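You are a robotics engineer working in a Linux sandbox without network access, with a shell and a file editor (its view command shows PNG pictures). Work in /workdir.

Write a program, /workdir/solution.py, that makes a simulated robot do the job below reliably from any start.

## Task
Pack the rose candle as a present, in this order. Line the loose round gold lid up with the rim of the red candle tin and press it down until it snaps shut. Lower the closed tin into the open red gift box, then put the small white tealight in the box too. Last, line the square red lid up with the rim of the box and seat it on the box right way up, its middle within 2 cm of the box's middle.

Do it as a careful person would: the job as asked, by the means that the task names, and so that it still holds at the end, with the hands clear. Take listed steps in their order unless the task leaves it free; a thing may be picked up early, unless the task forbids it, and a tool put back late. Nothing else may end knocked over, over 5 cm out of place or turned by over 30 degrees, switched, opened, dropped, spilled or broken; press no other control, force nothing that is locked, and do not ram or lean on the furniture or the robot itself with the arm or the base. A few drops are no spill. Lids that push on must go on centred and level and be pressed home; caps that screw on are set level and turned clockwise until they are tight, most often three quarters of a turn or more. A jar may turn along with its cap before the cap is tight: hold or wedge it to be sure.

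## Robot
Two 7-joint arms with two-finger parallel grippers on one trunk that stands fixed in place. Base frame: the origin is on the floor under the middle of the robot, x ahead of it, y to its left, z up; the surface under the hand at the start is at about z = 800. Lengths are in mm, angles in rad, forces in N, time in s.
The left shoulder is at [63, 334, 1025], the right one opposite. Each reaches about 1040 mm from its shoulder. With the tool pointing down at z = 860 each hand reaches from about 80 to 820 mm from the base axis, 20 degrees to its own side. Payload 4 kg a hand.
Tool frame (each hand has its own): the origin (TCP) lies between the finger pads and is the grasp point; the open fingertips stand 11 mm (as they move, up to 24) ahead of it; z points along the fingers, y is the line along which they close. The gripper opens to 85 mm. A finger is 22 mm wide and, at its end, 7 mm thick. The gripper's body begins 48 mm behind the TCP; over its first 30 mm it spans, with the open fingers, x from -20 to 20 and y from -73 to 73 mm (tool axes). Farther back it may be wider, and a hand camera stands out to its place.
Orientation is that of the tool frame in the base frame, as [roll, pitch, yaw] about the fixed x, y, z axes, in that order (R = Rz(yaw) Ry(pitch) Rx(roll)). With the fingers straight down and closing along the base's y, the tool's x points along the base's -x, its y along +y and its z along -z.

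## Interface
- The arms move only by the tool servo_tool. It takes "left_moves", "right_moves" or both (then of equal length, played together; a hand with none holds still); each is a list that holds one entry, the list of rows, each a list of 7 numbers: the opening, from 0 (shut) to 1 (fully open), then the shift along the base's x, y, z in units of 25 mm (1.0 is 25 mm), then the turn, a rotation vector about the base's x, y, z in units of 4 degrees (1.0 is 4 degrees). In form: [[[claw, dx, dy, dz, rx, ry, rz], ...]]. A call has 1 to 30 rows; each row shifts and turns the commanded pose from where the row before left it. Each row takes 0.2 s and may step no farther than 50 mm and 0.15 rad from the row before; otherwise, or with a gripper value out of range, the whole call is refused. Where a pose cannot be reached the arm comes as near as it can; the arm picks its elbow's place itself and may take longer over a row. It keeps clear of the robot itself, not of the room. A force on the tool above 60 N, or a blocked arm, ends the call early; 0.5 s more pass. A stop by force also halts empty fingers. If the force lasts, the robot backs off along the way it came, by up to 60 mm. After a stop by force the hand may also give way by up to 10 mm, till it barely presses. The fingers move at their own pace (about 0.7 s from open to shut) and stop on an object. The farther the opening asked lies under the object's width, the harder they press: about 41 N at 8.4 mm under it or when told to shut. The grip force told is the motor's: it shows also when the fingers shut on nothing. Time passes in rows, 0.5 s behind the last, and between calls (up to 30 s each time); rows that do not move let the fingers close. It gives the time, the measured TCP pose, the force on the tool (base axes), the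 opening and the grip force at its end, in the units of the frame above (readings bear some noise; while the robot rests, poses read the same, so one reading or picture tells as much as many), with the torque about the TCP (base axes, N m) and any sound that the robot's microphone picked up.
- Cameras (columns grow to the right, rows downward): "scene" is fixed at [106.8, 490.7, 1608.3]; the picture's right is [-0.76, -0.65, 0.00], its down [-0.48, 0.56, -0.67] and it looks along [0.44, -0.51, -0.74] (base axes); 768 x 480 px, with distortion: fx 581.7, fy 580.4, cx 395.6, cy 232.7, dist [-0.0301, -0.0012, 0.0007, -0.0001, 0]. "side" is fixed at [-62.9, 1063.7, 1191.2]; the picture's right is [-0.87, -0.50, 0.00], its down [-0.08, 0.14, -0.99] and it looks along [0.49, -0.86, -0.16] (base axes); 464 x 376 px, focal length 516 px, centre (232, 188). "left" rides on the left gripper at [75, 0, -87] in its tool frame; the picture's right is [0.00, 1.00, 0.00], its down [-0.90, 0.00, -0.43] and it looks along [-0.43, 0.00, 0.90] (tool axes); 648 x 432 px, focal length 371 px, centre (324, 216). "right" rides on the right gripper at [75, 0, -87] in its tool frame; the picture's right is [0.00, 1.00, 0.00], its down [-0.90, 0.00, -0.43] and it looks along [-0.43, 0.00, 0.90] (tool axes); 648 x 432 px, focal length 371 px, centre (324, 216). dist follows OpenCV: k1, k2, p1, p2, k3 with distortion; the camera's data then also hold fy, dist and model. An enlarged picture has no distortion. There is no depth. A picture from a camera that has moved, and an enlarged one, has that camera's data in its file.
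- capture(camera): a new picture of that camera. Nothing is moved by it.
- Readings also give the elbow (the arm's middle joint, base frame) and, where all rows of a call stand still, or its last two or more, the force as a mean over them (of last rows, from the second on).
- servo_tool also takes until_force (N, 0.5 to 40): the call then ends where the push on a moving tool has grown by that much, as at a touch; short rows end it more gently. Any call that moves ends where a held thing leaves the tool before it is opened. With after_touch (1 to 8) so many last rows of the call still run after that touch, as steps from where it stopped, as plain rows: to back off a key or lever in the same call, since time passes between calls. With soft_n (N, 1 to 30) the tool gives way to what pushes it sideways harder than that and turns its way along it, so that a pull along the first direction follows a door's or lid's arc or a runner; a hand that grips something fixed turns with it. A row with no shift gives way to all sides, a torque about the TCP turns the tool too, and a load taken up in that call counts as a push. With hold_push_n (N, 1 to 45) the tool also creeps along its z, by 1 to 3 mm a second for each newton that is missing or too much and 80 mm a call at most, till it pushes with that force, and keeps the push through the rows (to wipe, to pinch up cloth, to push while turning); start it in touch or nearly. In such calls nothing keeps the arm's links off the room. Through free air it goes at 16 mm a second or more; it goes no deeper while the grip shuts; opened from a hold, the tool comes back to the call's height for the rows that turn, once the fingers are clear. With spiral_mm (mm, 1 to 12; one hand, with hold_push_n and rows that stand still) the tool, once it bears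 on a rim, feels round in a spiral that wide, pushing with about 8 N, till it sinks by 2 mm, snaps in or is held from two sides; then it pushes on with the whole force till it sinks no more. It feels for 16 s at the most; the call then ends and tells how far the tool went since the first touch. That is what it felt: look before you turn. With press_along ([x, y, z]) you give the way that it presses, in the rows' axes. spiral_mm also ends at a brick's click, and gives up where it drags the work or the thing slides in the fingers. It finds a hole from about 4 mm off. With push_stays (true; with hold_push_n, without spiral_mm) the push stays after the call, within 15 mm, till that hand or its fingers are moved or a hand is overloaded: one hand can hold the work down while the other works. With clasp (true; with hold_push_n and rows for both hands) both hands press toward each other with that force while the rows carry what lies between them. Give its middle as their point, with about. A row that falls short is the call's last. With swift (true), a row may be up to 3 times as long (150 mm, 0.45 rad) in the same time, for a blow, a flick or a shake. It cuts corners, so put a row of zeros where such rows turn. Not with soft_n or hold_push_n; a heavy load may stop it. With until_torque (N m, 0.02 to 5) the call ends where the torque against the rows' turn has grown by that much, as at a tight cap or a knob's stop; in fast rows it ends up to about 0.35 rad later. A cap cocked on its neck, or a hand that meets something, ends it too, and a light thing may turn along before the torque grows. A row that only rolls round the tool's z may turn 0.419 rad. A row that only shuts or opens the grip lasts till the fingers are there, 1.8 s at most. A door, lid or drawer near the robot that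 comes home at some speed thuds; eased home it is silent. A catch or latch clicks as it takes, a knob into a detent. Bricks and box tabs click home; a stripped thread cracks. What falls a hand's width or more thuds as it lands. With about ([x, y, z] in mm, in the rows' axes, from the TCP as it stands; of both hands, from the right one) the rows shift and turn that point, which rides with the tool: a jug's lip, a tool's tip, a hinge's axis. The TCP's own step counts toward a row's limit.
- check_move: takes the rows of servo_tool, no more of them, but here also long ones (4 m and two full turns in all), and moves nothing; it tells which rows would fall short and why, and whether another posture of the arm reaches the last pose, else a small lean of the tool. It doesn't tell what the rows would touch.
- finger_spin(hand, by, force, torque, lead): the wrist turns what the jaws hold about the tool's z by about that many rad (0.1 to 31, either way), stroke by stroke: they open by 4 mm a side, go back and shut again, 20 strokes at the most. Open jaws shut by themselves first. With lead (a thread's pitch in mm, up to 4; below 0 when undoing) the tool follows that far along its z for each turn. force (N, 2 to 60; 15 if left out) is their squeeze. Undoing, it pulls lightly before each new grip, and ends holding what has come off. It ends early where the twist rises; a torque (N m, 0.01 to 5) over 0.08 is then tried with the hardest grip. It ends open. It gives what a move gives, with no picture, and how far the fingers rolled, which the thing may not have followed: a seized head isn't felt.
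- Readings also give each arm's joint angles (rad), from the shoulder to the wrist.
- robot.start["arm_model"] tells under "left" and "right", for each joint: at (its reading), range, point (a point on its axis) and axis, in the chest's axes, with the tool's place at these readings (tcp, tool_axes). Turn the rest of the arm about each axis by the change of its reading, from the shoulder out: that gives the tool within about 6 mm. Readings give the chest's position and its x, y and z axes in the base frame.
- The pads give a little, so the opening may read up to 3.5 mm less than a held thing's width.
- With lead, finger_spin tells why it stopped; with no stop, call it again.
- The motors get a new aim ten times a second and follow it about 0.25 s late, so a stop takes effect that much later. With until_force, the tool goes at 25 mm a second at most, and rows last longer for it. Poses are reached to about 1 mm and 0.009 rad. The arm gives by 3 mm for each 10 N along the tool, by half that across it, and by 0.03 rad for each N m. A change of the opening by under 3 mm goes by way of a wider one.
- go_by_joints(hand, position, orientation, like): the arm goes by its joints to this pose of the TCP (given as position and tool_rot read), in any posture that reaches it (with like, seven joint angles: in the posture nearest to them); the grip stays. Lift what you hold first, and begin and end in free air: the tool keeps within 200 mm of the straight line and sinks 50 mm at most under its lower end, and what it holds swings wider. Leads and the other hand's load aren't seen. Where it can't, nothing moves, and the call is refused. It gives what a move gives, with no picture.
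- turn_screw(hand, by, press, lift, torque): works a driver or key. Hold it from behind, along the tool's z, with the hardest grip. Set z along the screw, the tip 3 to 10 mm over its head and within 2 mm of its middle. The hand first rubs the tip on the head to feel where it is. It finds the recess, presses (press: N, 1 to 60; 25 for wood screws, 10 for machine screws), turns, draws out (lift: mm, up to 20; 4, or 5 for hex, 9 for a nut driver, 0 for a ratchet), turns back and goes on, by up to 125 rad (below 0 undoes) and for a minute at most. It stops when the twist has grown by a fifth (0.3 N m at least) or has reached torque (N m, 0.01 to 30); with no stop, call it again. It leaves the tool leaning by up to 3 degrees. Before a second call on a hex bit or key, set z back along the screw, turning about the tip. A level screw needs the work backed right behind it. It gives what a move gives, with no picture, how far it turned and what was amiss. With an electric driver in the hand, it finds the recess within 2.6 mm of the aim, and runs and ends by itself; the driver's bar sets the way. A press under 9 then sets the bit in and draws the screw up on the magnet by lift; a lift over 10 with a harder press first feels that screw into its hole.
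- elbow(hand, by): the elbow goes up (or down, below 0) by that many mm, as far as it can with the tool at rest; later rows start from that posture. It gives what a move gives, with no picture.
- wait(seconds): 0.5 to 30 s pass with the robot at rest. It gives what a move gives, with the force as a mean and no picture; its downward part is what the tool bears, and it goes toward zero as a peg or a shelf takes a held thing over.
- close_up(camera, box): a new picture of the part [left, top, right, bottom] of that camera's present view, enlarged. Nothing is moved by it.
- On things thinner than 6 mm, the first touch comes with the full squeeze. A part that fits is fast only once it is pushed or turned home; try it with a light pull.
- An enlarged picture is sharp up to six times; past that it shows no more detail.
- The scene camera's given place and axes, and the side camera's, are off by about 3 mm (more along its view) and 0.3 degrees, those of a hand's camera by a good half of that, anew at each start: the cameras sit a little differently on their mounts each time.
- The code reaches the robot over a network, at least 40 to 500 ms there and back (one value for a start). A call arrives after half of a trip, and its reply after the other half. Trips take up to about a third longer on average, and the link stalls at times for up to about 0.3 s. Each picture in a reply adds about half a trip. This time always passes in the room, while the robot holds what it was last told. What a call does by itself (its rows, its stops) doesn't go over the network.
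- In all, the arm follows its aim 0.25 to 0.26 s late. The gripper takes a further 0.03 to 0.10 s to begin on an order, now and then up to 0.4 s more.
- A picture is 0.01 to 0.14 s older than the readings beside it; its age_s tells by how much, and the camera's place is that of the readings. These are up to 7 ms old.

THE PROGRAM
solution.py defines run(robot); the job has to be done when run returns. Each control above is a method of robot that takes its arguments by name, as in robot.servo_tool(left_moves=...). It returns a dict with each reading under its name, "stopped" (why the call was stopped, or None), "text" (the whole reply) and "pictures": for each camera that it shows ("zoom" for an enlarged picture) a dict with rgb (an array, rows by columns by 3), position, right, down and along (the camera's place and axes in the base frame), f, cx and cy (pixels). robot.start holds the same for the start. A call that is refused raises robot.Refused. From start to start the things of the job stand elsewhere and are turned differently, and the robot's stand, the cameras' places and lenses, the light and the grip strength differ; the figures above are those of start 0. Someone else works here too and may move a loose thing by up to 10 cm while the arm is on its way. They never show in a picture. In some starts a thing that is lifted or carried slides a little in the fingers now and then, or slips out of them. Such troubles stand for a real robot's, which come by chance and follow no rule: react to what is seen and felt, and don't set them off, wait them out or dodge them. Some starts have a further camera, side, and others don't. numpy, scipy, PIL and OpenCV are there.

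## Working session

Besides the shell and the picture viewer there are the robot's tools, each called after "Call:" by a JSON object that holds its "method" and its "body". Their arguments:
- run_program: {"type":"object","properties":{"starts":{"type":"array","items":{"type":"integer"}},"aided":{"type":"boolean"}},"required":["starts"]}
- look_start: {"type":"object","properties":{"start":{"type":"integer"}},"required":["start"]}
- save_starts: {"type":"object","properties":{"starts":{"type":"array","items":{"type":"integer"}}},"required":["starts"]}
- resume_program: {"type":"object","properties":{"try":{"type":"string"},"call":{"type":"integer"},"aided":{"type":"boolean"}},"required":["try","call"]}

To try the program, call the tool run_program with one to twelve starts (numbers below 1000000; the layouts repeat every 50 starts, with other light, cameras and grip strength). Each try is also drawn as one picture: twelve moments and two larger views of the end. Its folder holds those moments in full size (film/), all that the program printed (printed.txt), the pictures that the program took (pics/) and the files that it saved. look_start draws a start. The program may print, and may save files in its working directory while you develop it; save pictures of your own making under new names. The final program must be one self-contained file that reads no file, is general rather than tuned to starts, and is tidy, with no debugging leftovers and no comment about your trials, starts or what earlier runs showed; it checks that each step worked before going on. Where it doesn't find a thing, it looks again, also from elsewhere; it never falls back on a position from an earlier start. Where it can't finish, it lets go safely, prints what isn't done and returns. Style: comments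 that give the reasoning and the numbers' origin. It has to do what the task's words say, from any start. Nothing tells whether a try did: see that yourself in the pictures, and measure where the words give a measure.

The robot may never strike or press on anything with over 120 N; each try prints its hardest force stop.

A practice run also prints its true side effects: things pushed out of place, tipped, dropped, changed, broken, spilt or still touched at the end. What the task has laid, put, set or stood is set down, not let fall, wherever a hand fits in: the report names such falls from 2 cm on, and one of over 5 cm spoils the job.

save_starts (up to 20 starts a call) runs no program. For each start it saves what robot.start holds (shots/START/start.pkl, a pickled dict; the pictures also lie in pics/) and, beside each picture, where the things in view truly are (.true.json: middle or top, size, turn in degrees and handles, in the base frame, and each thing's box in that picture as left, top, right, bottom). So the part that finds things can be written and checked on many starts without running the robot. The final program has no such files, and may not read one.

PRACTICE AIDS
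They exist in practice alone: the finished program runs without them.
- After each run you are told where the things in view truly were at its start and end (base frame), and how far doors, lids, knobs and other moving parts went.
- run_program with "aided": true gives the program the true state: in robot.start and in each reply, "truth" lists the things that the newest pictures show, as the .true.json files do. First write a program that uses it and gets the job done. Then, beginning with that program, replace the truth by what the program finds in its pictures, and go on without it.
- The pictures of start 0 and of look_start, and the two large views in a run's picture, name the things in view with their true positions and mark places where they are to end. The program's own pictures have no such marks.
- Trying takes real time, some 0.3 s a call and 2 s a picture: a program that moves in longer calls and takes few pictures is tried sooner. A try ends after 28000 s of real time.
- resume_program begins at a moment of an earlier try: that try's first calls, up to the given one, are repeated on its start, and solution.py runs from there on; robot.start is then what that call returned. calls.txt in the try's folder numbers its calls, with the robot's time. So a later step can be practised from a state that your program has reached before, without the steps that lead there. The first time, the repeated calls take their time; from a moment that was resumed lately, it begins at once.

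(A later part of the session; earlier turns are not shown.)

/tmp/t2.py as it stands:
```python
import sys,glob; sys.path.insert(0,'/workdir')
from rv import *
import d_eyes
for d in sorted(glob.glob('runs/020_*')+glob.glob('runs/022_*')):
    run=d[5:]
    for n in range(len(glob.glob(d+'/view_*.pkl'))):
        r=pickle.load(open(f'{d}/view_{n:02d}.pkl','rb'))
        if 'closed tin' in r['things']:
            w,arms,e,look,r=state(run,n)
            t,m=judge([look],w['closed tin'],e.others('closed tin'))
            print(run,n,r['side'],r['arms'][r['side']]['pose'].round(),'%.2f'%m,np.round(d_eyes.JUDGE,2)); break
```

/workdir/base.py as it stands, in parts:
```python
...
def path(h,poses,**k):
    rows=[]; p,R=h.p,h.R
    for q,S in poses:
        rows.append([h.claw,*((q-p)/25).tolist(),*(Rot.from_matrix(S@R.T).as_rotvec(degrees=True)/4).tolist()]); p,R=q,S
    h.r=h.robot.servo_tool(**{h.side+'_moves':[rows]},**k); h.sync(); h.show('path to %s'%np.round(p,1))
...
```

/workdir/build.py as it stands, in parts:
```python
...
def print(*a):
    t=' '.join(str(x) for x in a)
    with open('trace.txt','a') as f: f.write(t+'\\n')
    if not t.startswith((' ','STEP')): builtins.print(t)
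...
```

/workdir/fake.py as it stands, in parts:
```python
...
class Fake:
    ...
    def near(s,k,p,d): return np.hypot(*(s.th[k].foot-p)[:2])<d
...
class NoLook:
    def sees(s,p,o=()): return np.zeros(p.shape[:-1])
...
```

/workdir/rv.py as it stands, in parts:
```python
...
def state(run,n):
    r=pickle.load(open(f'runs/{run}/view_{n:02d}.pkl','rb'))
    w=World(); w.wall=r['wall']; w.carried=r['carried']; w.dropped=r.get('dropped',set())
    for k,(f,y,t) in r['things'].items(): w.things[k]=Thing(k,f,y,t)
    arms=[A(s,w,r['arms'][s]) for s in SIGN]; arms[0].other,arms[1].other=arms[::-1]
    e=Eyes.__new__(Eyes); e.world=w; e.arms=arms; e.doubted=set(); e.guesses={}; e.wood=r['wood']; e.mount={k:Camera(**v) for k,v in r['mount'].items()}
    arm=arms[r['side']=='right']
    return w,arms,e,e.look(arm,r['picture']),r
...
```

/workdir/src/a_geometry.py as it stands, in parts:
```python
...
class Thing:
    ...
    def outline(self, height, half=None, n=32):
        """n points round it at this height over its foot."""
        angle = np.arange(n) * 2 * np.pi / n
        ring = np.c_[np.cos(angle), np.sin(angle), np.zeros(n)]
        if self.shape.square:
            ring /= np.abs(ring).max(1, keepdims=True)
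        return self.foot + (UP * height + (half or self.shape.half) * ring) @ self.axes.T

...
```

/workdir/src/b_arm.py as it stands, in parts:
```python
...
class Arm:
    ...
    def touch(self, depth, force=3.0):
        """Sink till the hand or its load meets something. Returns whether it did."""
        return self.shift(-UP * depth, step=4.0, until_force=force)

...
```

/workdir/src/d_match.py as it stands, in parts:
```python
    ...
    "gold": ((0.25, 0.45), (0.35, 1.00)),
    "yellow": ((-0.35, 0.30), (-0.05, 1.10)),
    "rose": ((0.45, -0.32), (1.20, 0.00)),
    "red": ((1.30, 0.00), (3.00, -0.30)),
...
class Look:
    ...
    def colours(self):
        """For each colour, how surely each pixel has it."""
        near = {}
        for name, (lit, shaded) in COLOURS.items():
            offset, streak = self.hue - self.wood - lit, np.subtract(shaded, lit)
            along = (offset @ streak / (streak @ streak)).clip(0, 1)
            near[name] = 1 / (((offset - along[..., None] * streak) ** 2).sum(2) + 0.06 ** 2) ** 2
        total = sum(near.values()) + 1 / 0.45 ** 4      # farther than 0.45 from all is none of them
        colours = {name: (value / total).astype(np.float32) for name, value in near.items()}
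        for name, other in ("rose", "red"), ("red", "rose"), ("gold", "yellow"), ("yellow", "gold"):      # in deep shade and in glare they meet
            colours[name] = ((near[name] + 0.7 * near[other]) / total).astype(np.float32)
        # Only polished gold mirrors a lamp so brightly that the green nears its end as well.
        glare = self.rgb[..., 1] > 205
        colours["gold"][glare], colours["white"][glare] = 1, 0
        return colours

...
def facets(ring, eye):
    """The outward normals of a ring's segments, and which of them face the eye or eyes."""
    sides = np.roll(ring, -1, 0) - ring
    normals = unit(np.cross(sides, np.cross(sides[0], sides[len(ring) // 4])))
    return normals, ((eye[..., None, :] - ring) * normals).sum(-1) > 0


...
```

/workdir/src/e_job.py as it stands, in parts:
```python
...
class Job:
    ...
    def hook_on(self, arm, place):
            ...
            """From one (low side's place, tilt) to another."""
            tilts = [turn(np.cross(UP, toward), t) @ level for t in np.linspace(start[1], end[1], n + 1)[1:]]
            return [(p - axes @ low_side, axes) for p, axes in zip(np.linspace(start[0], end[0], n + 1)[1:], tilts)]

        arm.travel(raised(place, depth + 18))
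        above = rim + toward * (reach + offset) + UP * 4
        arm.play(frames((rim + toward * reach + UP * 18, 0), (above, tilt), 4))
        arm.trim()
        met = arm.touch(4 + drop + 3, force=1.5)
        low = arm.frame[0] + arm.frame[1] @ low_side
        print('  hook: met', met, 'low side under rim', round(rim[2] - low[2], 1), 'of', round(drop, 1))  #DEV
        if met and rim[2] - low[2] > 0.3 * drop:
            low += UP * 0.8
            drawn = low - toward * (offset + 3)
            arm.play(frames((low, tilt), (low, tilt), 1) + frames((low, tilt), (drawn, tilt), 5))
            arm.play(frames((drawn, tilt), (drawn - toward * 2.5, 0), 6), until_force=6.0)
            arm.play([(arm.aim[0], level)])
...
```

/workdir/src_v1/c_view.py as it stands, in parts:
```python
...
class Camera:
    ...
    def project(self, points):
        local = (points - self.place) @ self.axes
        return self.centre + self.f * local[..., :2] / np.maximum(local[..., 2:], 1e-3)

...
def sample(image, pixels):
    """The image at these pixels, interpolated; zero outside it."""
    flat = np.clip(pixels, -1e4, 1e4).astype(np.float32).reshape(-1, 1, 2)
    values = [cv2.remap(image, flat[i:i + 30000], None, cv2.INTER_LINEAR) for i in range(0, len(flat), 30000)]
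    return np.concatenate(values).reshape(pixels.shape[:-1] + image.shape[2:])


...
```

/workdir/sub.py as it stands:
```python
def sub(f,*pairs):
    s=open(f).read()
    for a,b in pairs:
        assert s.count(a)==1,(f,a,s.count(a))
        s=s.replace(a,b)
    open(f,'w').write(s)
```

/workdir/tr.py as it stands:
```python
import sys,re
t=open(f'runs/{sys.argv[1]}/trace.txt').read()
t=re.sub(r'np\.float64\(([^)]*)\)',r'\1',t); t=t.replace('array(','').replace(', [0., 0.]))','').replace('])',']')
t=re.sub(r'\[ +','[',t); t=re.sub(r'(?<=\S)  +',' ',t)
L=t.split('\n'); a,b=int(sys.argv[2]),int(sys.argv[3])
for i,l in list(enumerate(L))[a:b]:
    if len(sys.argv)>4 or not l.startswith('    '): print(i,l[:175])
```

View /tmp/m.png

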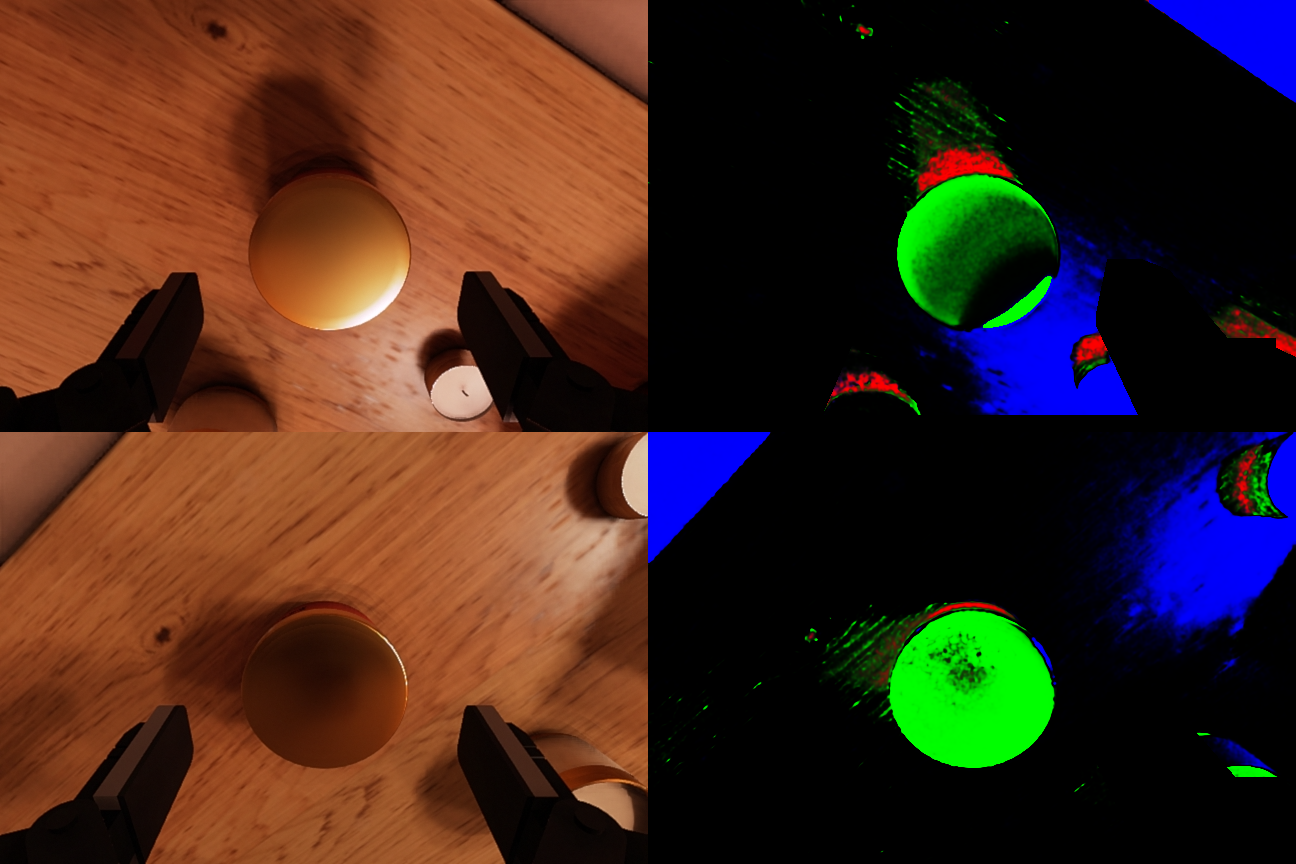

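```bash
cd /workdir; export OMP_NUM_THREADS=1; cat > /tmp/t4.py <<'E'
import sys,glob; sys.path.insert(0,'/workdir')
from rv import *
np.set_printoptions(precision=2)
w,arms,e,look,r=state('022_start52',18)
for k in np.linspace(0,1,11):
    p=(np.array([290,200])*(1-k)+k*np.array([380,305])).astype(int)
    print(p,look.rgb[p[1],p[0]].round(),look.hue[p[1],p[0]]-look.wood,{c:round(float(v[p[1],p[0]]),2) for c,v in look.colours.items() if v[p[1],p[0]]>.1})
# brightness of green label, and of 'green'-classed pixels anywhere else
G=[];O=[]
for d in sorted(glob.glob('runs/020_*')+glob.glob('runs/015_*')):
    run=d[5:]
    w0=state(run,6)[0]
    for n in (2,3,4,5):
        w,arms,e,look,r=state(run,n); t=w0['green tin']
        ring=t.outline(18,33,32); n_,facing=facets(ring,look.camera.place)
        ok=facing&(look.sees(ring)>0.9)
        px=look.camera.project(ring[ok])
        if len(px): G+=list(sample(look.rgb,px)[sample(look.colours['green'],px)>.5][:,1])
        O.append(int(((look.colours['green']*look.free>.5)&(look.rgb[...,1]>110)).sum()))
print(np.percentile(G,[5,50,90,99,100]),O)
E
python3 /tmp/t4.py
```

```text
[290 200] [87. 33.  9.] [0.17 0.5 ] {'gold': 0.98, 'yellow': 0.69}
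[299 210] [91. 38. 11.] [0.07 0.43] {'wood': 0.12, 'gold': 0.83, 'yellow': 0.61}
[308 221] [97. 44. 14.] [0.   0.36] {'wood': 0.3, 'gold': 0.54, 'yellow': 0.49}
[317 231] [112.  54.  19.] [-0.05  0.29] {'wood': 0.43, 'gold': 0.34, 'yellow': 0.39}
[326 242] [133.  68.  25.] [-0.11  0.24] {'wood': 0.36, 'green': 0.1, 'gold': 0.35, 'yellow': 0.46}
[335 252] [154.  85.  34.] [-0.18  0.17] {'wood': 0.3, 'green': 0.24, 'gold': 0.29, 'yellow': 0.41}
[344 263] [181. 107.  46.] [-0.25  0.1 ] {'wood': 0.16, 'green': 0.64, 'gold': 0.12, 'yellow': 0.18}
[353 273] [203. 135.  62.] [-0.37  0.04] {'green': 0.95}
[362 284] [219. 164.  83.] [-0.49 -0.06] {'green': 0.91}
[371 294] [229. 195. 123.] [-0.61 -0.28] {'green': 0.92}
[380 305] [252. 243. 247.] [-0.73 -0.75] {'gold': 1.0}
[ 27.75  52.99  79.5  100.9  111.17] [59, 332, 301, 102, 14, 188, 2072, 1194, 24, 1530, 175, 147, 953, 3993, 4674, 3700, 51, 165, 136, 36, 7, 7, 306, 388, 20, 281, 172, 33, 17, 254, 93, 14, 12, 66, 510, 539, 39, 134, 0, 0, 21, 1450, 3331, 2491, 5, 477, 1852, 1186, 75, 110, 1108, 416, 56, 1043, 2128, 1618, 2, 101, 1604, 1053, 485, 1119, 1304, 624, 18, 189, 731, 326, 400, 1300, 131, 169, 16, 2413, 3, 0, 98, 2637, 837, 534, 1752, 7455, 208, 194, 55, 1410, 3112, 2527]
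```

```bash
cd /workdir; export OMP_NUM_THREADS=1; cat sub.py; python3 - <<'E'
from sub import sub
sub('src/e_job.py',("met = arm.touch(4 + drop + 3, force=1.5)","met = arm.touch(4 + drop + 7, force=1.5)      # a stop comes 0.25 s, or 5 mm, late"))
sub('src/d_match.py',('''    "yellow": ((-0.35, 0.30), (-0.05, 1.10)),
''','''    "sheen": ((-0.60, -0.20), (-0.05, 0.30)),      # gold that mirrors a lamp
    "yellow": ((-0.35, 0.30), (-0.05, 1.10)),
'''),
('''        total = sum(near.values())''','''        near["gold"] += near.pop("sheen") * (self.rgb[..., 1] > 80)      # the green label has that hue, but is darker
        total = sum(near.values())'''))
E
python3 /tmp/t2.py; time python3 t_rank.py 014 015
```

```text
def sub(f,*pairs):
    s=open(f).read()
    for a,b in pairs:
        assert s.count(a)==1,(f,a,s.count(a))
        s=s.replace(a,b)
    open(f,'w').write(s)
020_start14 9 left [704. 279. 898. 140. -10.] 0.92 [0.6 0.5 1.1]
020_start15 9 left [629. 221. 898.  70.  10.] 1.08 [0.9 0.5 1.3]
020_start16 9 left [666. 481. 898.  80.  10.] 0.95 [0.8 0.4 1.3]
020_start17 9 left [730. 431. 900.  30.  21.] 0.92 [0.9 0.4 1.5]
020_start18 9 left [646. 554. 896.  80.   0.] 0.83 [0.7 0.4 1.2]
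020_start19 9 left [714. 373. 897.  40.  10.] 0.91 [0.8 0.4 1.3]
020_start58 9 left [724. 228. 899.  40.  17.] 1.16 [0.9 0.5 1.4]
020_start59 9 left [761. 314. 898.  40.  17.] 1.10 [0.9 0.5 1.4]
020_start62 9 left [760. 331. 899.  50.  17.] 1.08 [0.9 0.5 1.4]
020_start8 9 left [724. 226. 899.  50.  17.] 1.10 [0.9 0.5 1.4]
022_start50 18 left [624. 238. 897. 260. -10.] 0.76 [0.6 0.4 1.1]
022_start52 18 left [659. 141. 898. 210. -11.] 0.63 [0.5 0.4 1.1]
022_start53 18 left [644. 164. 898. 230. -11.] 0.70 [0.6 0.4 1.1]
022_start54 17 left [668. 106. 898. 210. -11.] 0.68 [0.5 0.4 1.1]
 11 box #0 1.04/0.00 box l #0 1.04/0.00 white #13 0.72/0.19 green #2 0.78/0.24 tin #0 0.67/0.04 gold  #0 0.92/0.00 teali #0 1.24/0.00 19s
  3 box #0 1.16/0.00 box l #0 1.04/0.00 white #0 0.75/0.10 green #1 0.83/0.00 tin #0 0.88/0.00 gold  #0 0.98/0.00 teali #0 1.22/0.00 13s
  0 box #0 1.01/0.00 box l #0 1.22/0.00 white #2 0.79/0.13 green #0 0.87/0.00 tin #0 0.72/0.14 gold  #0 0.90/0.00 teali #0 1.24/0.00 15s
  1 box #0 1.19/0.00 box l #0 1.12/0.00 white #6 0.56/0.18 green #5 0.82/0.17 tin #8 0.75/0.03 gold  #0 1.01/0.00 teali #0 1.24/0.00 19s
 10 box #0 1.18/0.00 box l #0 1.06/0.00 white #4 0.66/0.05 green #3 0.77/0.19 tin #7 0.67/0.11 gold  #0 0.97/0.00 teali #0 1.26/0.00 19s
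 12 box #0 1.21/0.00 box l #0 1.20/0.00 white #0 0.55/0.04 green #0 0.82/0.00 tin #3 0.87/0.05 gold  #0 1.13/0.00 teali #0 1.21/0.00 14s
 13 box #0 1.21/0.00 box l #0 1.18/0.00 white #5 0.74/0.20 green #0 0.83/0.00 tin #0 0.90/0.00 gold  #0 1.00/0.00 teali #0 1.26/0.00 14s
  2 box #0 1.12/0.00 box l #0 0.98/0.00 white #6 0.77/0.03 green #2 0.75/0.20 tin #3 0.69/0.03 gold  #0 0.89/0.00 teali #0 1.15/0.00 20s
  4 box #0 1.22/0.00 box l #0 1.10/0.00 white #0 0.71/0.10 green #1 0.74/0.15 tin #0 0.81/0.00 gold  #0 0.95/0.00 teali #0 1.17/0.00 15s
  5 box #0 1.06/0.00 box l #0 1.20/0.00 white #7 0.76/0.08 green #0 0.80/0.00 tin #2 0.68/0.05 gold  #0 0.94/0.00 teali #0 1.23/0.00 15s
  6 box #0 1.00/0.00 box l #0 1.14/0.00 white #4 0.75/0.21 green #0 0.82/0.00 tin #0 0.80/0.13 gold  #0 0.91/0.00 teali #0 1.25/0.00 16s
  7 box #0 1.17/0.00 box l #0 1.09/0.00 white #3 0.68/0.07 green #0 0.91/0.00 tin #11 0.68/0.06 gold  #0 0.98/0.00 teali #0 0.96/0.00 17s
  8 box #0 1.19/0.00 box l #0 0.99/0.00 white #1 0.67/0.14 green #1 0.74/0.15 tin #2 0.75/0.05 gold  #0 0.95/0.00 teali #0 1.17/0.00 23s
  9 box #0 1.19/0.00 box l #0 1.16/0.00 white #5 0.68/0.24 green #4 0.77/0.18 tin #11 0.74/0.05 gold  #0 0.99/0.00 teali #0 1.24/0.00 20s
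real	2m5.437s
user	3m56.503s
sys	0m2.175s
```

```bash
cd /workdir; grep -n "slipped\|STEP\|Setback" runs/022_start53/trace.txt | cut -c1-150; cat src/dev_drop.py
```

```text
31:STEP close_tin
47:Setback: DROP gold lid at row 3 of 8, [486. 228. 866.].
74:STEP close_tin
143:STEP put_tin_in_box
160:Setback: DROP closed tin at row 17 of 24, [558. -38. 987.].
184:STEP put_tin_in_box
218:Setback: the closed tin is not where it was.
243:STEP put_tin_in_box
276:Setback: the closed tin does not stay in one place.
302:STEP put_tin_in_box
328:Setback: the closed tin is not where it was.
354:STEP put_tin_in_box
387:Setback: the closed tin does not stay in one place.
411:STEP put_tin_in_box
418:Setback: the left hand fell short of its aim.
444:STEP put_tin_in_box
477:Setback: the closed tin does not stay in one place.
503:STEP put_tin_in_box
522:Setback: the left hand fell short of its aim.
549:STEP put_tin_in_box
580:Setback: the closed tin does not stay in one place.

DROPPED=set(); _travel=Arm.travel
def travel(self,goal):
    kind=self.load and self.load.kind
    if not kind or kind in DROPPED or kind not in DROP: return _travel(self,goal)
    DROPPED.add(kind)
    rng=np.random.default_rng(int(abs(self.robot.start['left_position'][0]*10))+len(DROPPED)+SEED)
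    start=self.pose; poses=[start]
    for corner in self.route(start,goal):
        poses+=[*between(start,corner,30.0),corner]; start=corner
    n=int(rng.uniform(.2,1)*len(poses)); width=self.load.width; rows=[]; aim=self.aim
    for i,p in enumerate((poses+[poses[-1]]*5)[:n+4]):
        sw=Rotation.from_matrix(attitude(p)@aim[1].T).as_rotvec(degrees=True)
        rows.append([0 if i<n-1 else min(1,(width+5)/85),*((p[:3]-aim[0])/25).tolist(),*(sw/4).tolist()]); aim=p[:3],attitude(p)
    for i in range(0,len(rows),30): self.reply=self.robot.servo_tool(**{self.side+'_moves':[rows[i:i+30]]})
    self.aim=self.frame; self.claw=width+5; self.load=None; self.world.dropped.add(kind)
    raise Setback(f'DROP {kind} at row {n} of {len(poses)}, {poses[n-1][:3].round()}')
Arm.travel=travel
```

```bash
cd /workdir; python3 tr.py 022_start53 160 335 | grep -v "locate \(box\|white\|green\|tealight\)\|wall\|view"
```

```text
181   locate closed tin ([470.3, 70.8, 849. ], 0.0, [0., -180.]) merit 0.88 old None moved None 
183 STEP put_tin_in_box
184   plan closed tin left 3.99 [467. 67. 830. 47. 45.] [447. -20. 840. 40. -45.]
188   locate closed tin ([469.5, 70.6, 849. ], 0.0, [0., -180.]) merit 0.83 old ('0.83', [0.61, 0.42, 1.06]) moved 0.8 
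193   locate closed tin ([469.7, 70.9, 849. ], 0.0, [0., -180.]) merit 0.79 old ('0.79', [0.61, 0.4 , 1.83]) moved 0.4 
206   set aside closed tin [447. -19. 841. 40. -45.] short 1.5
209   plan closed tin left 0.89 [438. -28. 840. 40. 45.] [439. 0. 830. 40. -45.]
213   locate closed tin ([406.1, -11.3, 835. ], 140.4, [57., 69.]) merit 0.34 old ('0.19', [0.08, 0.29, 1.09]) moved 55.1 NOT SURE
216   locate closed tin ([422.6, -6.8, 835. ], 129.1, [70., 57.]) merit 0.37 old ('0.26', [0.16, 0.3 , 1.51]) moved 38.5 NOT SURE
217 Setback: the closed tin is not where it was.
220   UNWOUND left [0.627 -0.168 1.145 1.681 0.159 1.532 2.34 ] [-0.459 -0.04 0.23 1.663 0.012 1.518 2.525] None
240   locate closed tin ([460.4, -8. , 835. ], 38.8, [56., -70.]) merit 0.46 old ('0.46', [0.31, 0.35, 5.02]) moved 0.9 
242 STEP put_tin_in_box
243   plan closed tin left 1.38 [437. -27. 840. 39. 45.] [456. -19. 830. 60. -45.]
247   locate closed tin ([409.9, -7.9, 835. ], 140.0, [58., 69.]) merit 0.40 old ('0.19', [0.09, 0.29, 1.09]) moved 50.5 
248   plan closed tin right 1.93 [433. -27. 840. -40. -45.] [429. -120. 830. -40. 45.]
253   locate closed tin ([462.5, -7.5, 835. ], 40.1, [58., -69.]) merit 0.72 old ('0.04', [0.29, 0.12, 1.79]) moved 52.5 
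254   plan closed tin left 1.38 [440. -27. 840. 40. 45.] [456. -19. 830. 60. -45.]
259   locate closed tin ([405.1, -12.6, 835. ], 142.2, [55., 71.]) merit 0.36 old ('0.14', [0.03, 0.35, 1.17]) moved 57.6 NOT SURE
262   locate closed tin ([417.6, -6.8, 835. ], 137.9, [60., 67.]) merit 0.43 old ('0.29', [0.22, 0.29, 1.51]) moved 44.9 
263   plan closed tin right 1.87 [439. -26. 841. -222. 35.] [448. -19. 829. -220. -55.]
268   locate closed tin ([464.5, -11.5, 835. ], 41.0, [59., -68.]) merit 0.54 old ('0.10', [0.08, 0.2 , 1.62]) moved 47.1 
269   plan closed tin left 1.39 [442. -31. 840. 41. 45.] [456. -19. 830. 60. -45.]
274   locate closed tin ([533.9, 30.3, 796.3], 0.2, [0., 10.]) merit 0.38 old ('0.19', [0.06, 0.33, 1.19]) moved 89.8 
275 Setback: the closed tin does not stay in one place.
299   locate closed tin ([460.9, -7.9, 835. ], 38.4, [56., -71.]) merit 0.47 old ('0.01', [0.01, 0.14, 4.82]) moved 91.0 
301 STEP put_tin_in_box
302   plan closed tin left 1.45 [438. -26. 840. 38. 45.] [458. -18. 830. 60. -45.]
306   locate closed tin ([536.4, 30.4, 795.7], 0.2, [1., 10.]) merit 0.44 old ('0.17', [0.06, 0.3 , 1.08]) moved 93.3 
307   plan closed tin right 0.54 [539. 26. 845. -63. -6.] [455. -23. 849. -60. 0.]
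312   locate closed tin ([420.9, -41. , 835. ], -140.4, [-57., 69.]) merit 0.64 old ('0.00', [0.02, 0.1 , 1.23]) moved 141.4 
313   plan closed tin left 1.42 [443. -23. 841. 220. 35.] [450. -27. 829. 220. -55.]
318   locate closed tin ([462.1, -6.9, 835. ], 36.8, [54., -72.]) merit 0.67 old ('0.47', [0.44, 0.31, 1.26]) moved 53.5 
319   plan closed tin left 1.46 [438. -25. 840. 217. -45.] [459. -19. 830. 220. 45.]
323   locate closed tin ([565. , -10.7, 818.3], 0.1, [-7., 4.]) merit 0.27 old ('0.26', [0.22, 0.27, 1.81]) moved 104.4 NOT SURE
326   locate closed tin ([482.1, 79.9, 835. ], 48.4, [67., -60.]) merit 0.37 old ('0.29', [0.2 , 0.3 , 1.85]) moved 89.1 NOT SURE
327 Setback: the closed tin is not where it was.
330   UNWOUND left [1.417 -0.833 0.934 1.686 0.688 1.939 -0.916] [0.401 -0.119 0.986 1.684 0.096 1.529 0.051] None
```

```bash
cd /workdir; sed -n 209,260p runs/022_start53/trace.txt | grep "view\|locate closed" | cut -c1-60; python3 rv.py 022_start53 30 31 36 37
```

```text
  view 27 left
  locate closed tin (array([406.1, -11.3, 835. ]), np.float6
  view 28 left
  locate closed tin (array([422.6,  -6.8, 835. ]), np.float6
  view 29 left
  view 30 left
  view 31 right
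  view 32 right
  locate closed tin (array([460.4,  -8. , 835. ]), np.float6
  view 33 left
  locate closed tin (array([409.9,  -7.9, 835. ]), np.float6
  view 34 right
  locate closed tin (array([462.5,  -7.5, 835. ]), np.float6
  view 35 left
  locate closed tin (array([405.1, -12.6, 835. ]), np.float6
```

```bash
cd /workdir; python3 rv.py 022_start53 27 28 33 34
```

```text
(no output)
```

View /tmp/m.png

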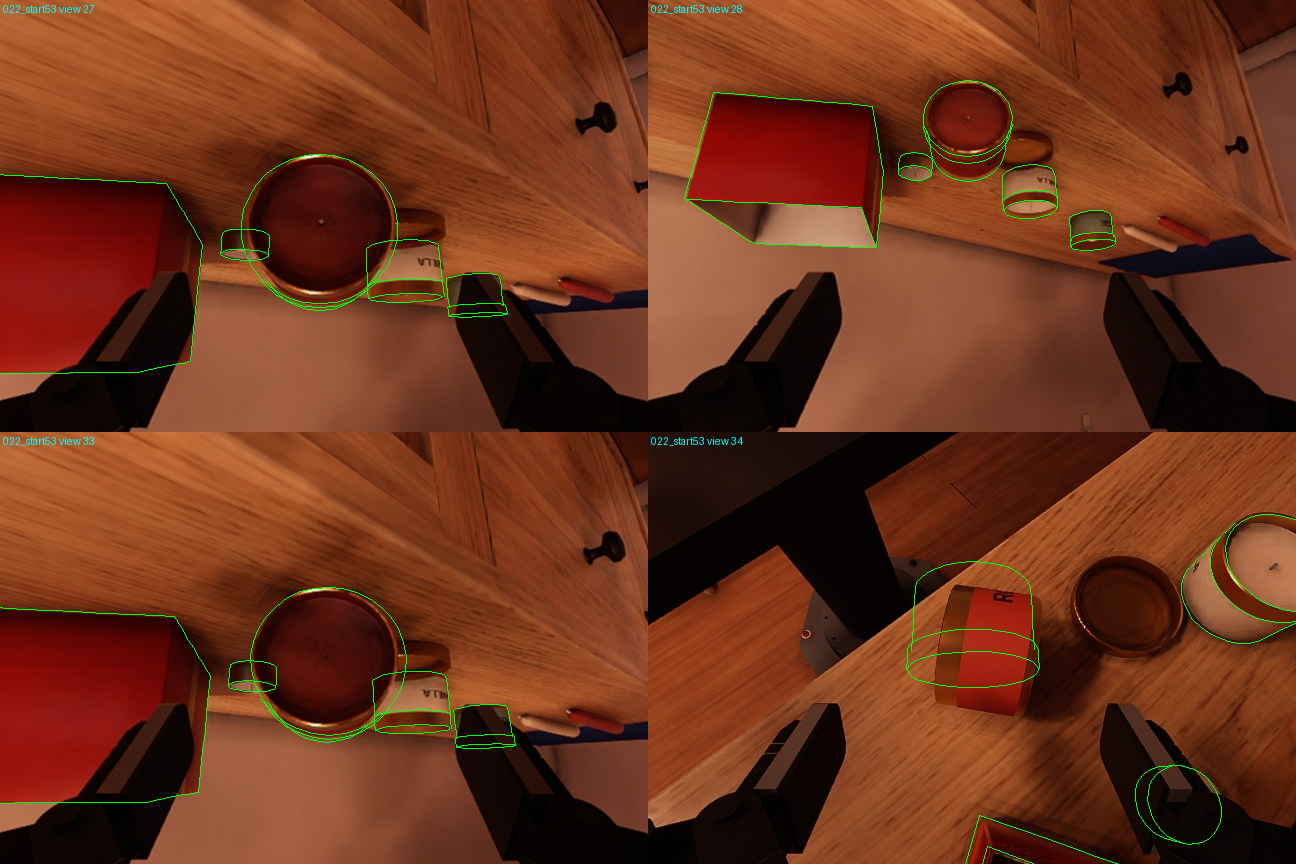

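```bash
cd /workdir; for s in 021_start51 021_start52 021_start53 021_start54 022_start50 022_start52 022_start54; do echo == $s; grep -n "slipped\|Setback\|packed\|Not done" runs/$s/trace.txt | cut -c1-110; done; grep -l "slipped out" runs/*/printed.txt
```

```text
== 021_start51
48:Setback: DROP gold lid at row 8 of 14, [610. 299. 930.].
137:Setback: the gold lid does not go over the rim.
231:Setback: the gold lid does not go over the rim.
296:Setback: the gold lid slipped out of the fingers.
381:Setback: DROP closed tin at row 6 of 24, [714. 208. 937.].
457:Setback: DROP tealight at row 12 of 13, [525. -40. 957.].
484:Setback: neither hand has room to move the tealight.
507:Setback: neither hand has room to move the tealight.
531:Setback: neither hand has room to move the tealight.
555:Setback: neither hand has room to move the tealight.
558:Not done: put tealight in box, put lid on box
== 021_start52
48:Setback: DROP gold lid at row 7 of 10, [531. 198. 906.].
133:Setback: DROP closed tin at row 9 of 18, [659.  34. 963.].
206:Setback: the closed tin has not been found.
276:Setback: the closed tin has not been found.
347:Setback: the closed tin has not been found.
416:Setback: the closed tin has not been found.
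419:Not done: put tin in box, put tealight in box, put lid on box
== 021_start53
46:Setback: DROP gold lid at row 3 of 8, [486. 228. 866.].
131:Setback: DROP closed tin at row 13 of 18, [589. -40. 987.].
205:Setback: DROP tealight at row 8 of 15, [508. -33. 946.].
280:Setback: DROP box lid at row 3 of 19, [ 616. -267.  929.].
348:The present is packed.
== 021_start54
47:Setback: DROP gold lid at row 6 of 11, [501. 233. 905.].
117:Setback: the gold lid slipped out of the fingers.
191:Setback: the left hand has no room to look at the gold lid.
281:Setback: the left hand has no room to look at the gold lid.
362:Setback: the gold lid has not been found.
415:Setback: the gold lid is not where it was.
537:Setback: DROP closed tin at row 8 of 17, [583.  39. 956.].
613:Setback: DROP tealight at row 6 of 14, [550. 100. 922.].
686:Setback: DROP box lid at row 4 of 19, [ 512. -231.  943.].
756:The present is packed.
== 022_start50
47:Setback: DROP gold lid at row 7 of 9, [544. 285. 911.].
158:Setback: DROP closed tin at row 5 of 15, [628. 190. 963.].
257:Setback: DROP tealight at row 9 of 16, [541.  72. 937.].
347:Setback: the tealight does not stay in one place.
411:Setback: DROP box lid at row 21 of 32, [551. -37. 993.].
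523:The present is packed.
== 022_start52
48:Setback: DROP gold lid at row 6 of 9, [525. 201. 892.].
162:Setback: DROP closed tin at row 9 of 18, [635. -11. 970.].
241:Setback: the closed tin is not where it was.
314:Setback: the fingers met something on the way down to the closed tin.
358:Setback: the closed tin is not where it was.
398:Setback: the fingers met something on the way down to the closed tin.
451:Setback: the closed tin is not where it was.
505:Setback: the closed tin is not where it was.
509:Not done: put tin in box, put tealight in box, put lid on box
== 022_start54
47:Setback: DROP gold lid at row 6 of 11, [501. 233. 905.].
149:Setback: DROP closed tin at row 9 of 18, [537.  32. 974.].
190:Setback: the closed tin slipped out of the fingers.
275:Setback: DROP tealight at row 7 of 16, [575.  96. 925.].
349:Setback: DROP box lid at row 4 of 19, [ 513. -230.  943.].
415:The present is packed.
runs/011_start10/printed.txt
runs/011_start8/printed.txt
runs/012_start12/printed.txt
runs/015_start12/printed.txt
runs/015_start8/printed.txt
runs/021_start51/printed.txt
runs/021_start54/printed.txt
runs/022_start54/printed.txt
```

```bash
cd /workdir; python3 tr.py 022_start52 140 330 | grep -v "locate \(box\|white\|green\|tealight\)\|wall" | cut -c1-150
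```

```text
141   press: proud 1.0
144 STEP put_tin_in_box
145   plan closed tin left 0.72 [658. 145. 853. 287. 25.] [628. -146. 856. 297. 25.]
148   view 19 left
149   locate closed tin ([662.4, 140.4, 800. ], -149.8 merit 1.09 old ('1.09', [0.7 , 0.5 , 1.66]) moved 2.9 
153   view 20 left
154   locate closed tin ([662. , 140.3, 800. ], -149.8 merit 1.07 old ('1.07', [0.69, 0.49, 1.61]) moved 0.4 
161 Setback: DROP closed tin at row 9 of 18, [635. -11. 970.].
167   view 21 left
170   view 22 left
174   view 23 right
177   view 24 right
184   locate closed tin ([450.1, -320. , 817.5], 0.0, [10., -1.]) merit 0.35 old None moved None NOT SURE
186 LOOK AGAIN ['closed tin'] [450.11754 -319.95084504 817.50188696]
188   view 25 right
194   locate closed tin ([453.8, -334.9, 841. ], 118.5, [88., 148.]) merit 0.32 old None moved None NOT SURE
196 LOOK AGAIN ['closed tin'] [580. -163.59052411 800. ]
198   view 26 right
204   locate closed tin ([453.3, -337.1, 839.4], 124.5, [80., 152.]) merit 0.34 old None moved None NOT SURE
206 LOOK AGAIN ['closed tin'] [618.68970702 -130.84086522 800. ]
208   view 27 right
214   locate closed tin ([453.3, -337.1, 839.4], 124.5, [80., 152.]) merit 0.34 old None moved None NOT SURE
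216 LOOK AGAIN ['closed tin'] [453.26352146 -337.05734697 839.39554047]
218   view 28 right
224   locate closed tin ([649.6, -33.8, 835. ], 159.2, [32., 84.]) merit 0.39 old None moved None 
226 STEP put_tin_in_box
227   plan closed tin right 4.34 [671. -42. 842. -201. -15.] [441. -4. 842. -200. -15.]
230   view 29 right
231   locate closed tin ([643.2, -19.2, 835. ], 77.4, [88., -20.]) merit 0.50 old ('0.27', [0.36, 0.24, 1.21]) moved 15.9 
232   plan closed tin right 1.95 [637. -48. 840. -283. 45.] [452. 0. 830. -240. -45.]
235   view 30 right
236   locate closed tin ([523.5, 77.3, 875.7], -62.3, [-83., -43.]) merit 0.16 old ('0.00', [0.01, 0.08, 1. ]) moved 159.0 NOT SURE
238   view 31 right
239   locate closed tin ([570.5, -158.3, 893.4], -0.1, [-18., 2.]) merit 0.11 old ('0.00', [0.01, 0. , 1. ]) moved 167.4 NOT SURE
240 Setback: the closed tin is not where it was.
245   view 32 left
248   view 33 left
251   UNWOUND left [0.173 -0.084 0.813 1.696 0.061 1.503 2.466] [-0.45 -0.045 0.243 1.682 0.01 1.501 2.524] None
254   view 34 right
257   view 35 right
260   UNWOUND right [-1.798 0.682 -2.039 1.628 0.616 1.812 1.658] [0.086 -0.091 0.719 1.676 0.058 1.531 2.468] None
265   locate closed tin ([450.5, -320.3, 819.6], -0.1, [9., -2.]) merit 0.34 old ('0.04', [0.18, 0.13, 3.53]) moved 357.8 NOT SURE
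267 LOOK AGAIN ['closed tin'] [450.53208283 -320.34214516 819.60575144]
269   view 36 right
275   locate closed tin ([697.3, -49.6, 835. ], -17.1, [-27., -86.]) merit 0.32 old None moved None NOT SURE
277 LOOK AGAIN ['closed tin'] [580. -163.6724028 800. ]
279   view 37 right
285   locate closed tin ([458.9, -322.5, 810.5], -0.2, [12., -9.]) merit 0.28 old None moved None NOT SURE
287 LOOK AGAIN ['closed tin'] [618.66860552 -130.85283108 800. ]
289   view 38 right
291   UNWOUND right [0.25 -0.096 0.859 1.681 0.072 1.525 1.391] [-0.504 -0.045 0.18 1.663 0.007 1.524 1.47 ] None
296   locate closed tin ([649.1, -33.5, 835. ], 160.2, [30., 85.]) merit 0.45 old None moved None 
298 STEP put_tin_in_box
299   plan closed tin right 4.29 [670. -41. 842. -20. 15.] [441. -4. 842. -20. 15.]
302   view 39 right
303   locate closed tin ([647.3, -33.4, 835. ], 161.0, [29., 85.]) merit 0.56 old ('0.56', [0.56, 0.32, 0.95]) moved 1.8 
306   view 40 right
307   locate closed tin ([648.6, -33.7, 835. ], 160.1, [31., 85.]) merit 0.55 old ('0.55', [0.31, 0.4 , 1.77]) moved 1.4 
313 Setback: the fingers met something on the way down to the closed tin.
319   view 41 left
322   view 42 left
326   view 43 right
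329   view 44 right
```

```bash
cd /workdir; python3 rv.py 022_start52 29 39 40 23; for s in 011_start10 011_start8 012_start12 015_start12 015_start8; do echo == $s; cat runs/$s/printed.txt | grep -v "^ " | head -8; done
```

```text
== 011_start10
SETBACK the gold lid slipped out of the fingers
== 011_start8
SETBACK the box lid slipped out of the fingers
== 012_start12
SETBACK the closed tin slipped out of the fingers
SETBACK the closed tin has not been found
SETBACK the closed tin has not been found
SETBACK the closed tin has not been found
SETBACK the closed tin has not been found
SETBACK the closed tin has not been found
SETBACK the closed tin has not been found
SETBACK the closed tin has not been found
== 015_start12
UNWOUND left [ 0.239 -0.093  0.857  1.676  0.072  1.529  2.447] [-0.567 -0.04   0.12   1.656  0.009  1.529  2.527] None
LOOK AGAIN ['white tin'] [ 700.         -149.81008081  800.        ]
LOOK AGAIN ['white tin'] [ 580.         -129.82086981  800.        ]
LOOK AGAIN ['white tin'] [700.         349.95445994 800.        ]
LOOK AGAIN ['white tin'] [ 760.        -370.0470047  800.       ]
Setback: the closed tin slipped out of the fingers.
LOOK AGAIN ['white tin'] [ 700.         -150.41543612  800.        ]
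LOOK AGAIN ['white tin'] [ 580.         -130.32262548  800.        ]
== 015_start8
Setback: the fingers shut to 0 mm, which is not the tealight's width.
Setback: the box is not where it was.
Setback: the box lid slipped out of the fingers.
UNWOUND right [ 0.553 -0.168  1.068  1.703  0.152  1.517  1.288] [-0.377 -0.061  0.29   1.691  0.023  1.501  1.454] None
LOOK AGAIN ['box', 'box lid'] [652.        407.5494605 800.       ]
LOOK AGAIN ['box', 'box lid'] [712.        -12.4505395 800.       ]
LOOK AGAIN ['box', 'box lid'] [712.        -12.4505395 800.       ]
LOOK AGAIN ['box lid'] [772.        127.5494605 800.       ]
```

View /tmp/m.png

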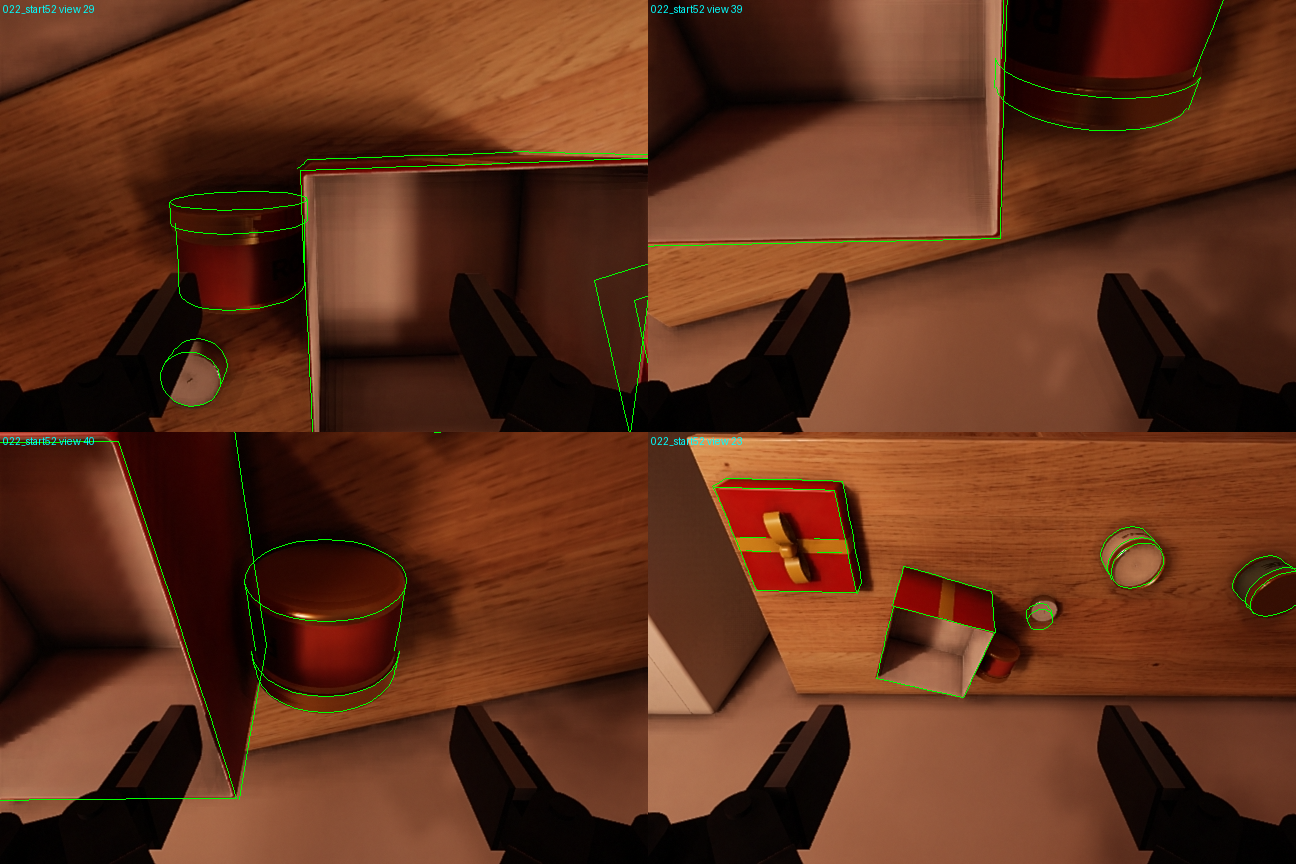

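```bash
cd /workdir; python3 tr.py 022_start51 47 230 | grep -v "locate \(box\|white\|green\|tealight\|tin\)\|wall\|UNW" | cut -c1-140
```

```text
47 Setback: DROP gold lid at row 8 of 14, [610. 299. 931.].
53   view 8 left
56   view 9 left
60   view 10 right
63   view 11 right
66   locate closed tin ([775.9, 293.6, 800. ], 0.0 merit 0.22 old None moved None NOT SURE
72   locate gold lid ([667.2, 192.6, 797.2], 53.4, [-7., -0.]) merit 0.69 old None moved None 
74 STEP close_tin
75   plan gold lid left 0.48 [667. 197. 816. 269. -3.] [667. 197. 816. 269. -3.]
78   view 12 left
79   locate gold lid ([665.1, 187.4, 794.3], 53.6, [-4., 2.]) merit 0.86 old ('0.86', [0.44, 0.5 , 1. ]) moved 6.3 
82   view 13 left
83   locate gold lid ([664.9, 188.7, 796.9], 53.6, [-2., 0.]) merit 0.82 old ('0.82', [0.45, 0.47, 1. ]) moved 2.9 
89   press: proud -5.3
91   plan gold lid left 5.07 [664. 186. 817. 249. -43.] [670. 207. 839. 260. 45.]
94   view 14 left
95   locate gold lid ([665.4, 190.6, 805.4], -29.2, [174., 38.]) merit 1.01 old ('1.01', [0.78, 0.44, 1. ]) moved 2.9 
98   view 15 left
99   locate gold lid ([665.5, 191.1, 804. ], 6.3, [154., 89.]) merit 0.81 old ('0.81', [0.6 , 0.41, 1. ]) moved 1.5 
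109   set aside gold lid [671. 213. 841. 260. 45.] short -1.0
112   plan gold lid left 1.57 [665. 179. 841. 80. 35.] [706. 59. 819. 100. -55.]
116   view 16 left
117   locate gold lid ([652.5, 160.9, 811. ], -180.0, [0., -180.]) merit 0.92 old ('0.02', [0.06, 0.12, 1. ]) moved 46.5 
118   plan gold lid left 4.51 [654. 167. 819. 79. -55.] [665. 179. 841. 80. 35.]
121   view 17 left
122   locate gold lid ([652. , 160.3, 811. ], -180.0, [0., -180.]) merit 0.74 old ('0.73', [0.37, 0.46, 1. ]) moved 0.8 
126   view 18 left
127   locate gold lid ([652.7, 161.4, 811. ], -180.0, [0., -180.]) merit 0.82 old ('0.82', [0.58, 0.42, 0.92]) moved 1.4 
136   set aside gold lid [665. 180. 841. 80. 35.] short 4.1
139   plan gold lid left 1.49 [670. 208. 836. 80. -55.] [667. 192. 820. 80. 35.]
142   view 19 left
143   locate gold lid ([675.5, 237.4, 800. ], 0.0 merit 1.04 old ('0.01', [0.01, 0.11, 1. ]) moved 61.3 
145   plan gold lid left 0.67 [671. 237. 817. 179. 0.] [663. 193. 817. 180. 0.]
148   view 20 left
149   locate gold lid ([675.3, 237.1, 800. ], 0.0 merit 0.83 old ('0.83', [0.65, 0.41, 1. ]) moved 0.4 
152   view 21 left
153   locate gold lid ([674.6, 236.9, 800. ], 0.0 merit 0.81 old ('0.81', [0.64, 0.4 , 1. ]) moved 0.7 
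163   set aside gold lid [663. 193. 818. 180. 0.] short -0.9
166   plan gold lid left 0.07 [664. 193. 817. 179. 0.] [664. 193. 817. 179. 0.]
169   view 22 left
170   locate gold lid ([667.5, 193.8, 800. ], -179.9 merit 0.91 old ('0.91', [0.67, 0.44, 1. ]) moved 0.8 
173   view 23 left
174   locate gold lid ([667.1, 193.7, 800. ], -179.9 merit 0.85 old ('0.85', [0.67, 0.41, 1. ]) moved 0.3 
179   press: proud -8.4
181   plan gold lid left 4.51 [666. 190. 820. 249. -45.] [670. 207. 839. 260. 45.]
184   view 24 left
185   locate gold lid ([666.9, 193.1, 804.2], -79.8, [-145., 79.]) merit 0.89 old ('0.57', [0.65, 0.31, 1. ]) moved 6.8 
188   view 25 left
189   locate gold lid ([666.2, 191.7, 805.3], -78.1, [-148., 77.]) merit 0.70 old ('0.70', [0.58, 0.37, 0.88]) moved 1.8 
192 Setback: the fingers met something on the way down to the gold lid.
200   view 26 left
203   view 27 left
207   view 28 right
210   view 29 right
213   locate closed tin ([775.2, 293. , 800. ], 0.0 merit 0.22 old None moved None NOT SURE
219   locate gold lid ([667.5, 194. , 810.6], 59.4, [163., -59.]) merit 0.70 old ('0.62', [0.76, 0.31, 3. ]) moved 5.9 
221 STEP close_tin
222   plan gold lid left 4.39 [667. 191. 820. 79. 39.] [670. 207. 839. 80. -45.]
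225   view 30 left
226   locate gold lid ([667.1, 194.5, 809.3], -103.0, [-35., -176.]) merit 1.04 old ('1.04', [0.72, 0.47, 1. ]) moved 1.4 
229   view 31 left
```

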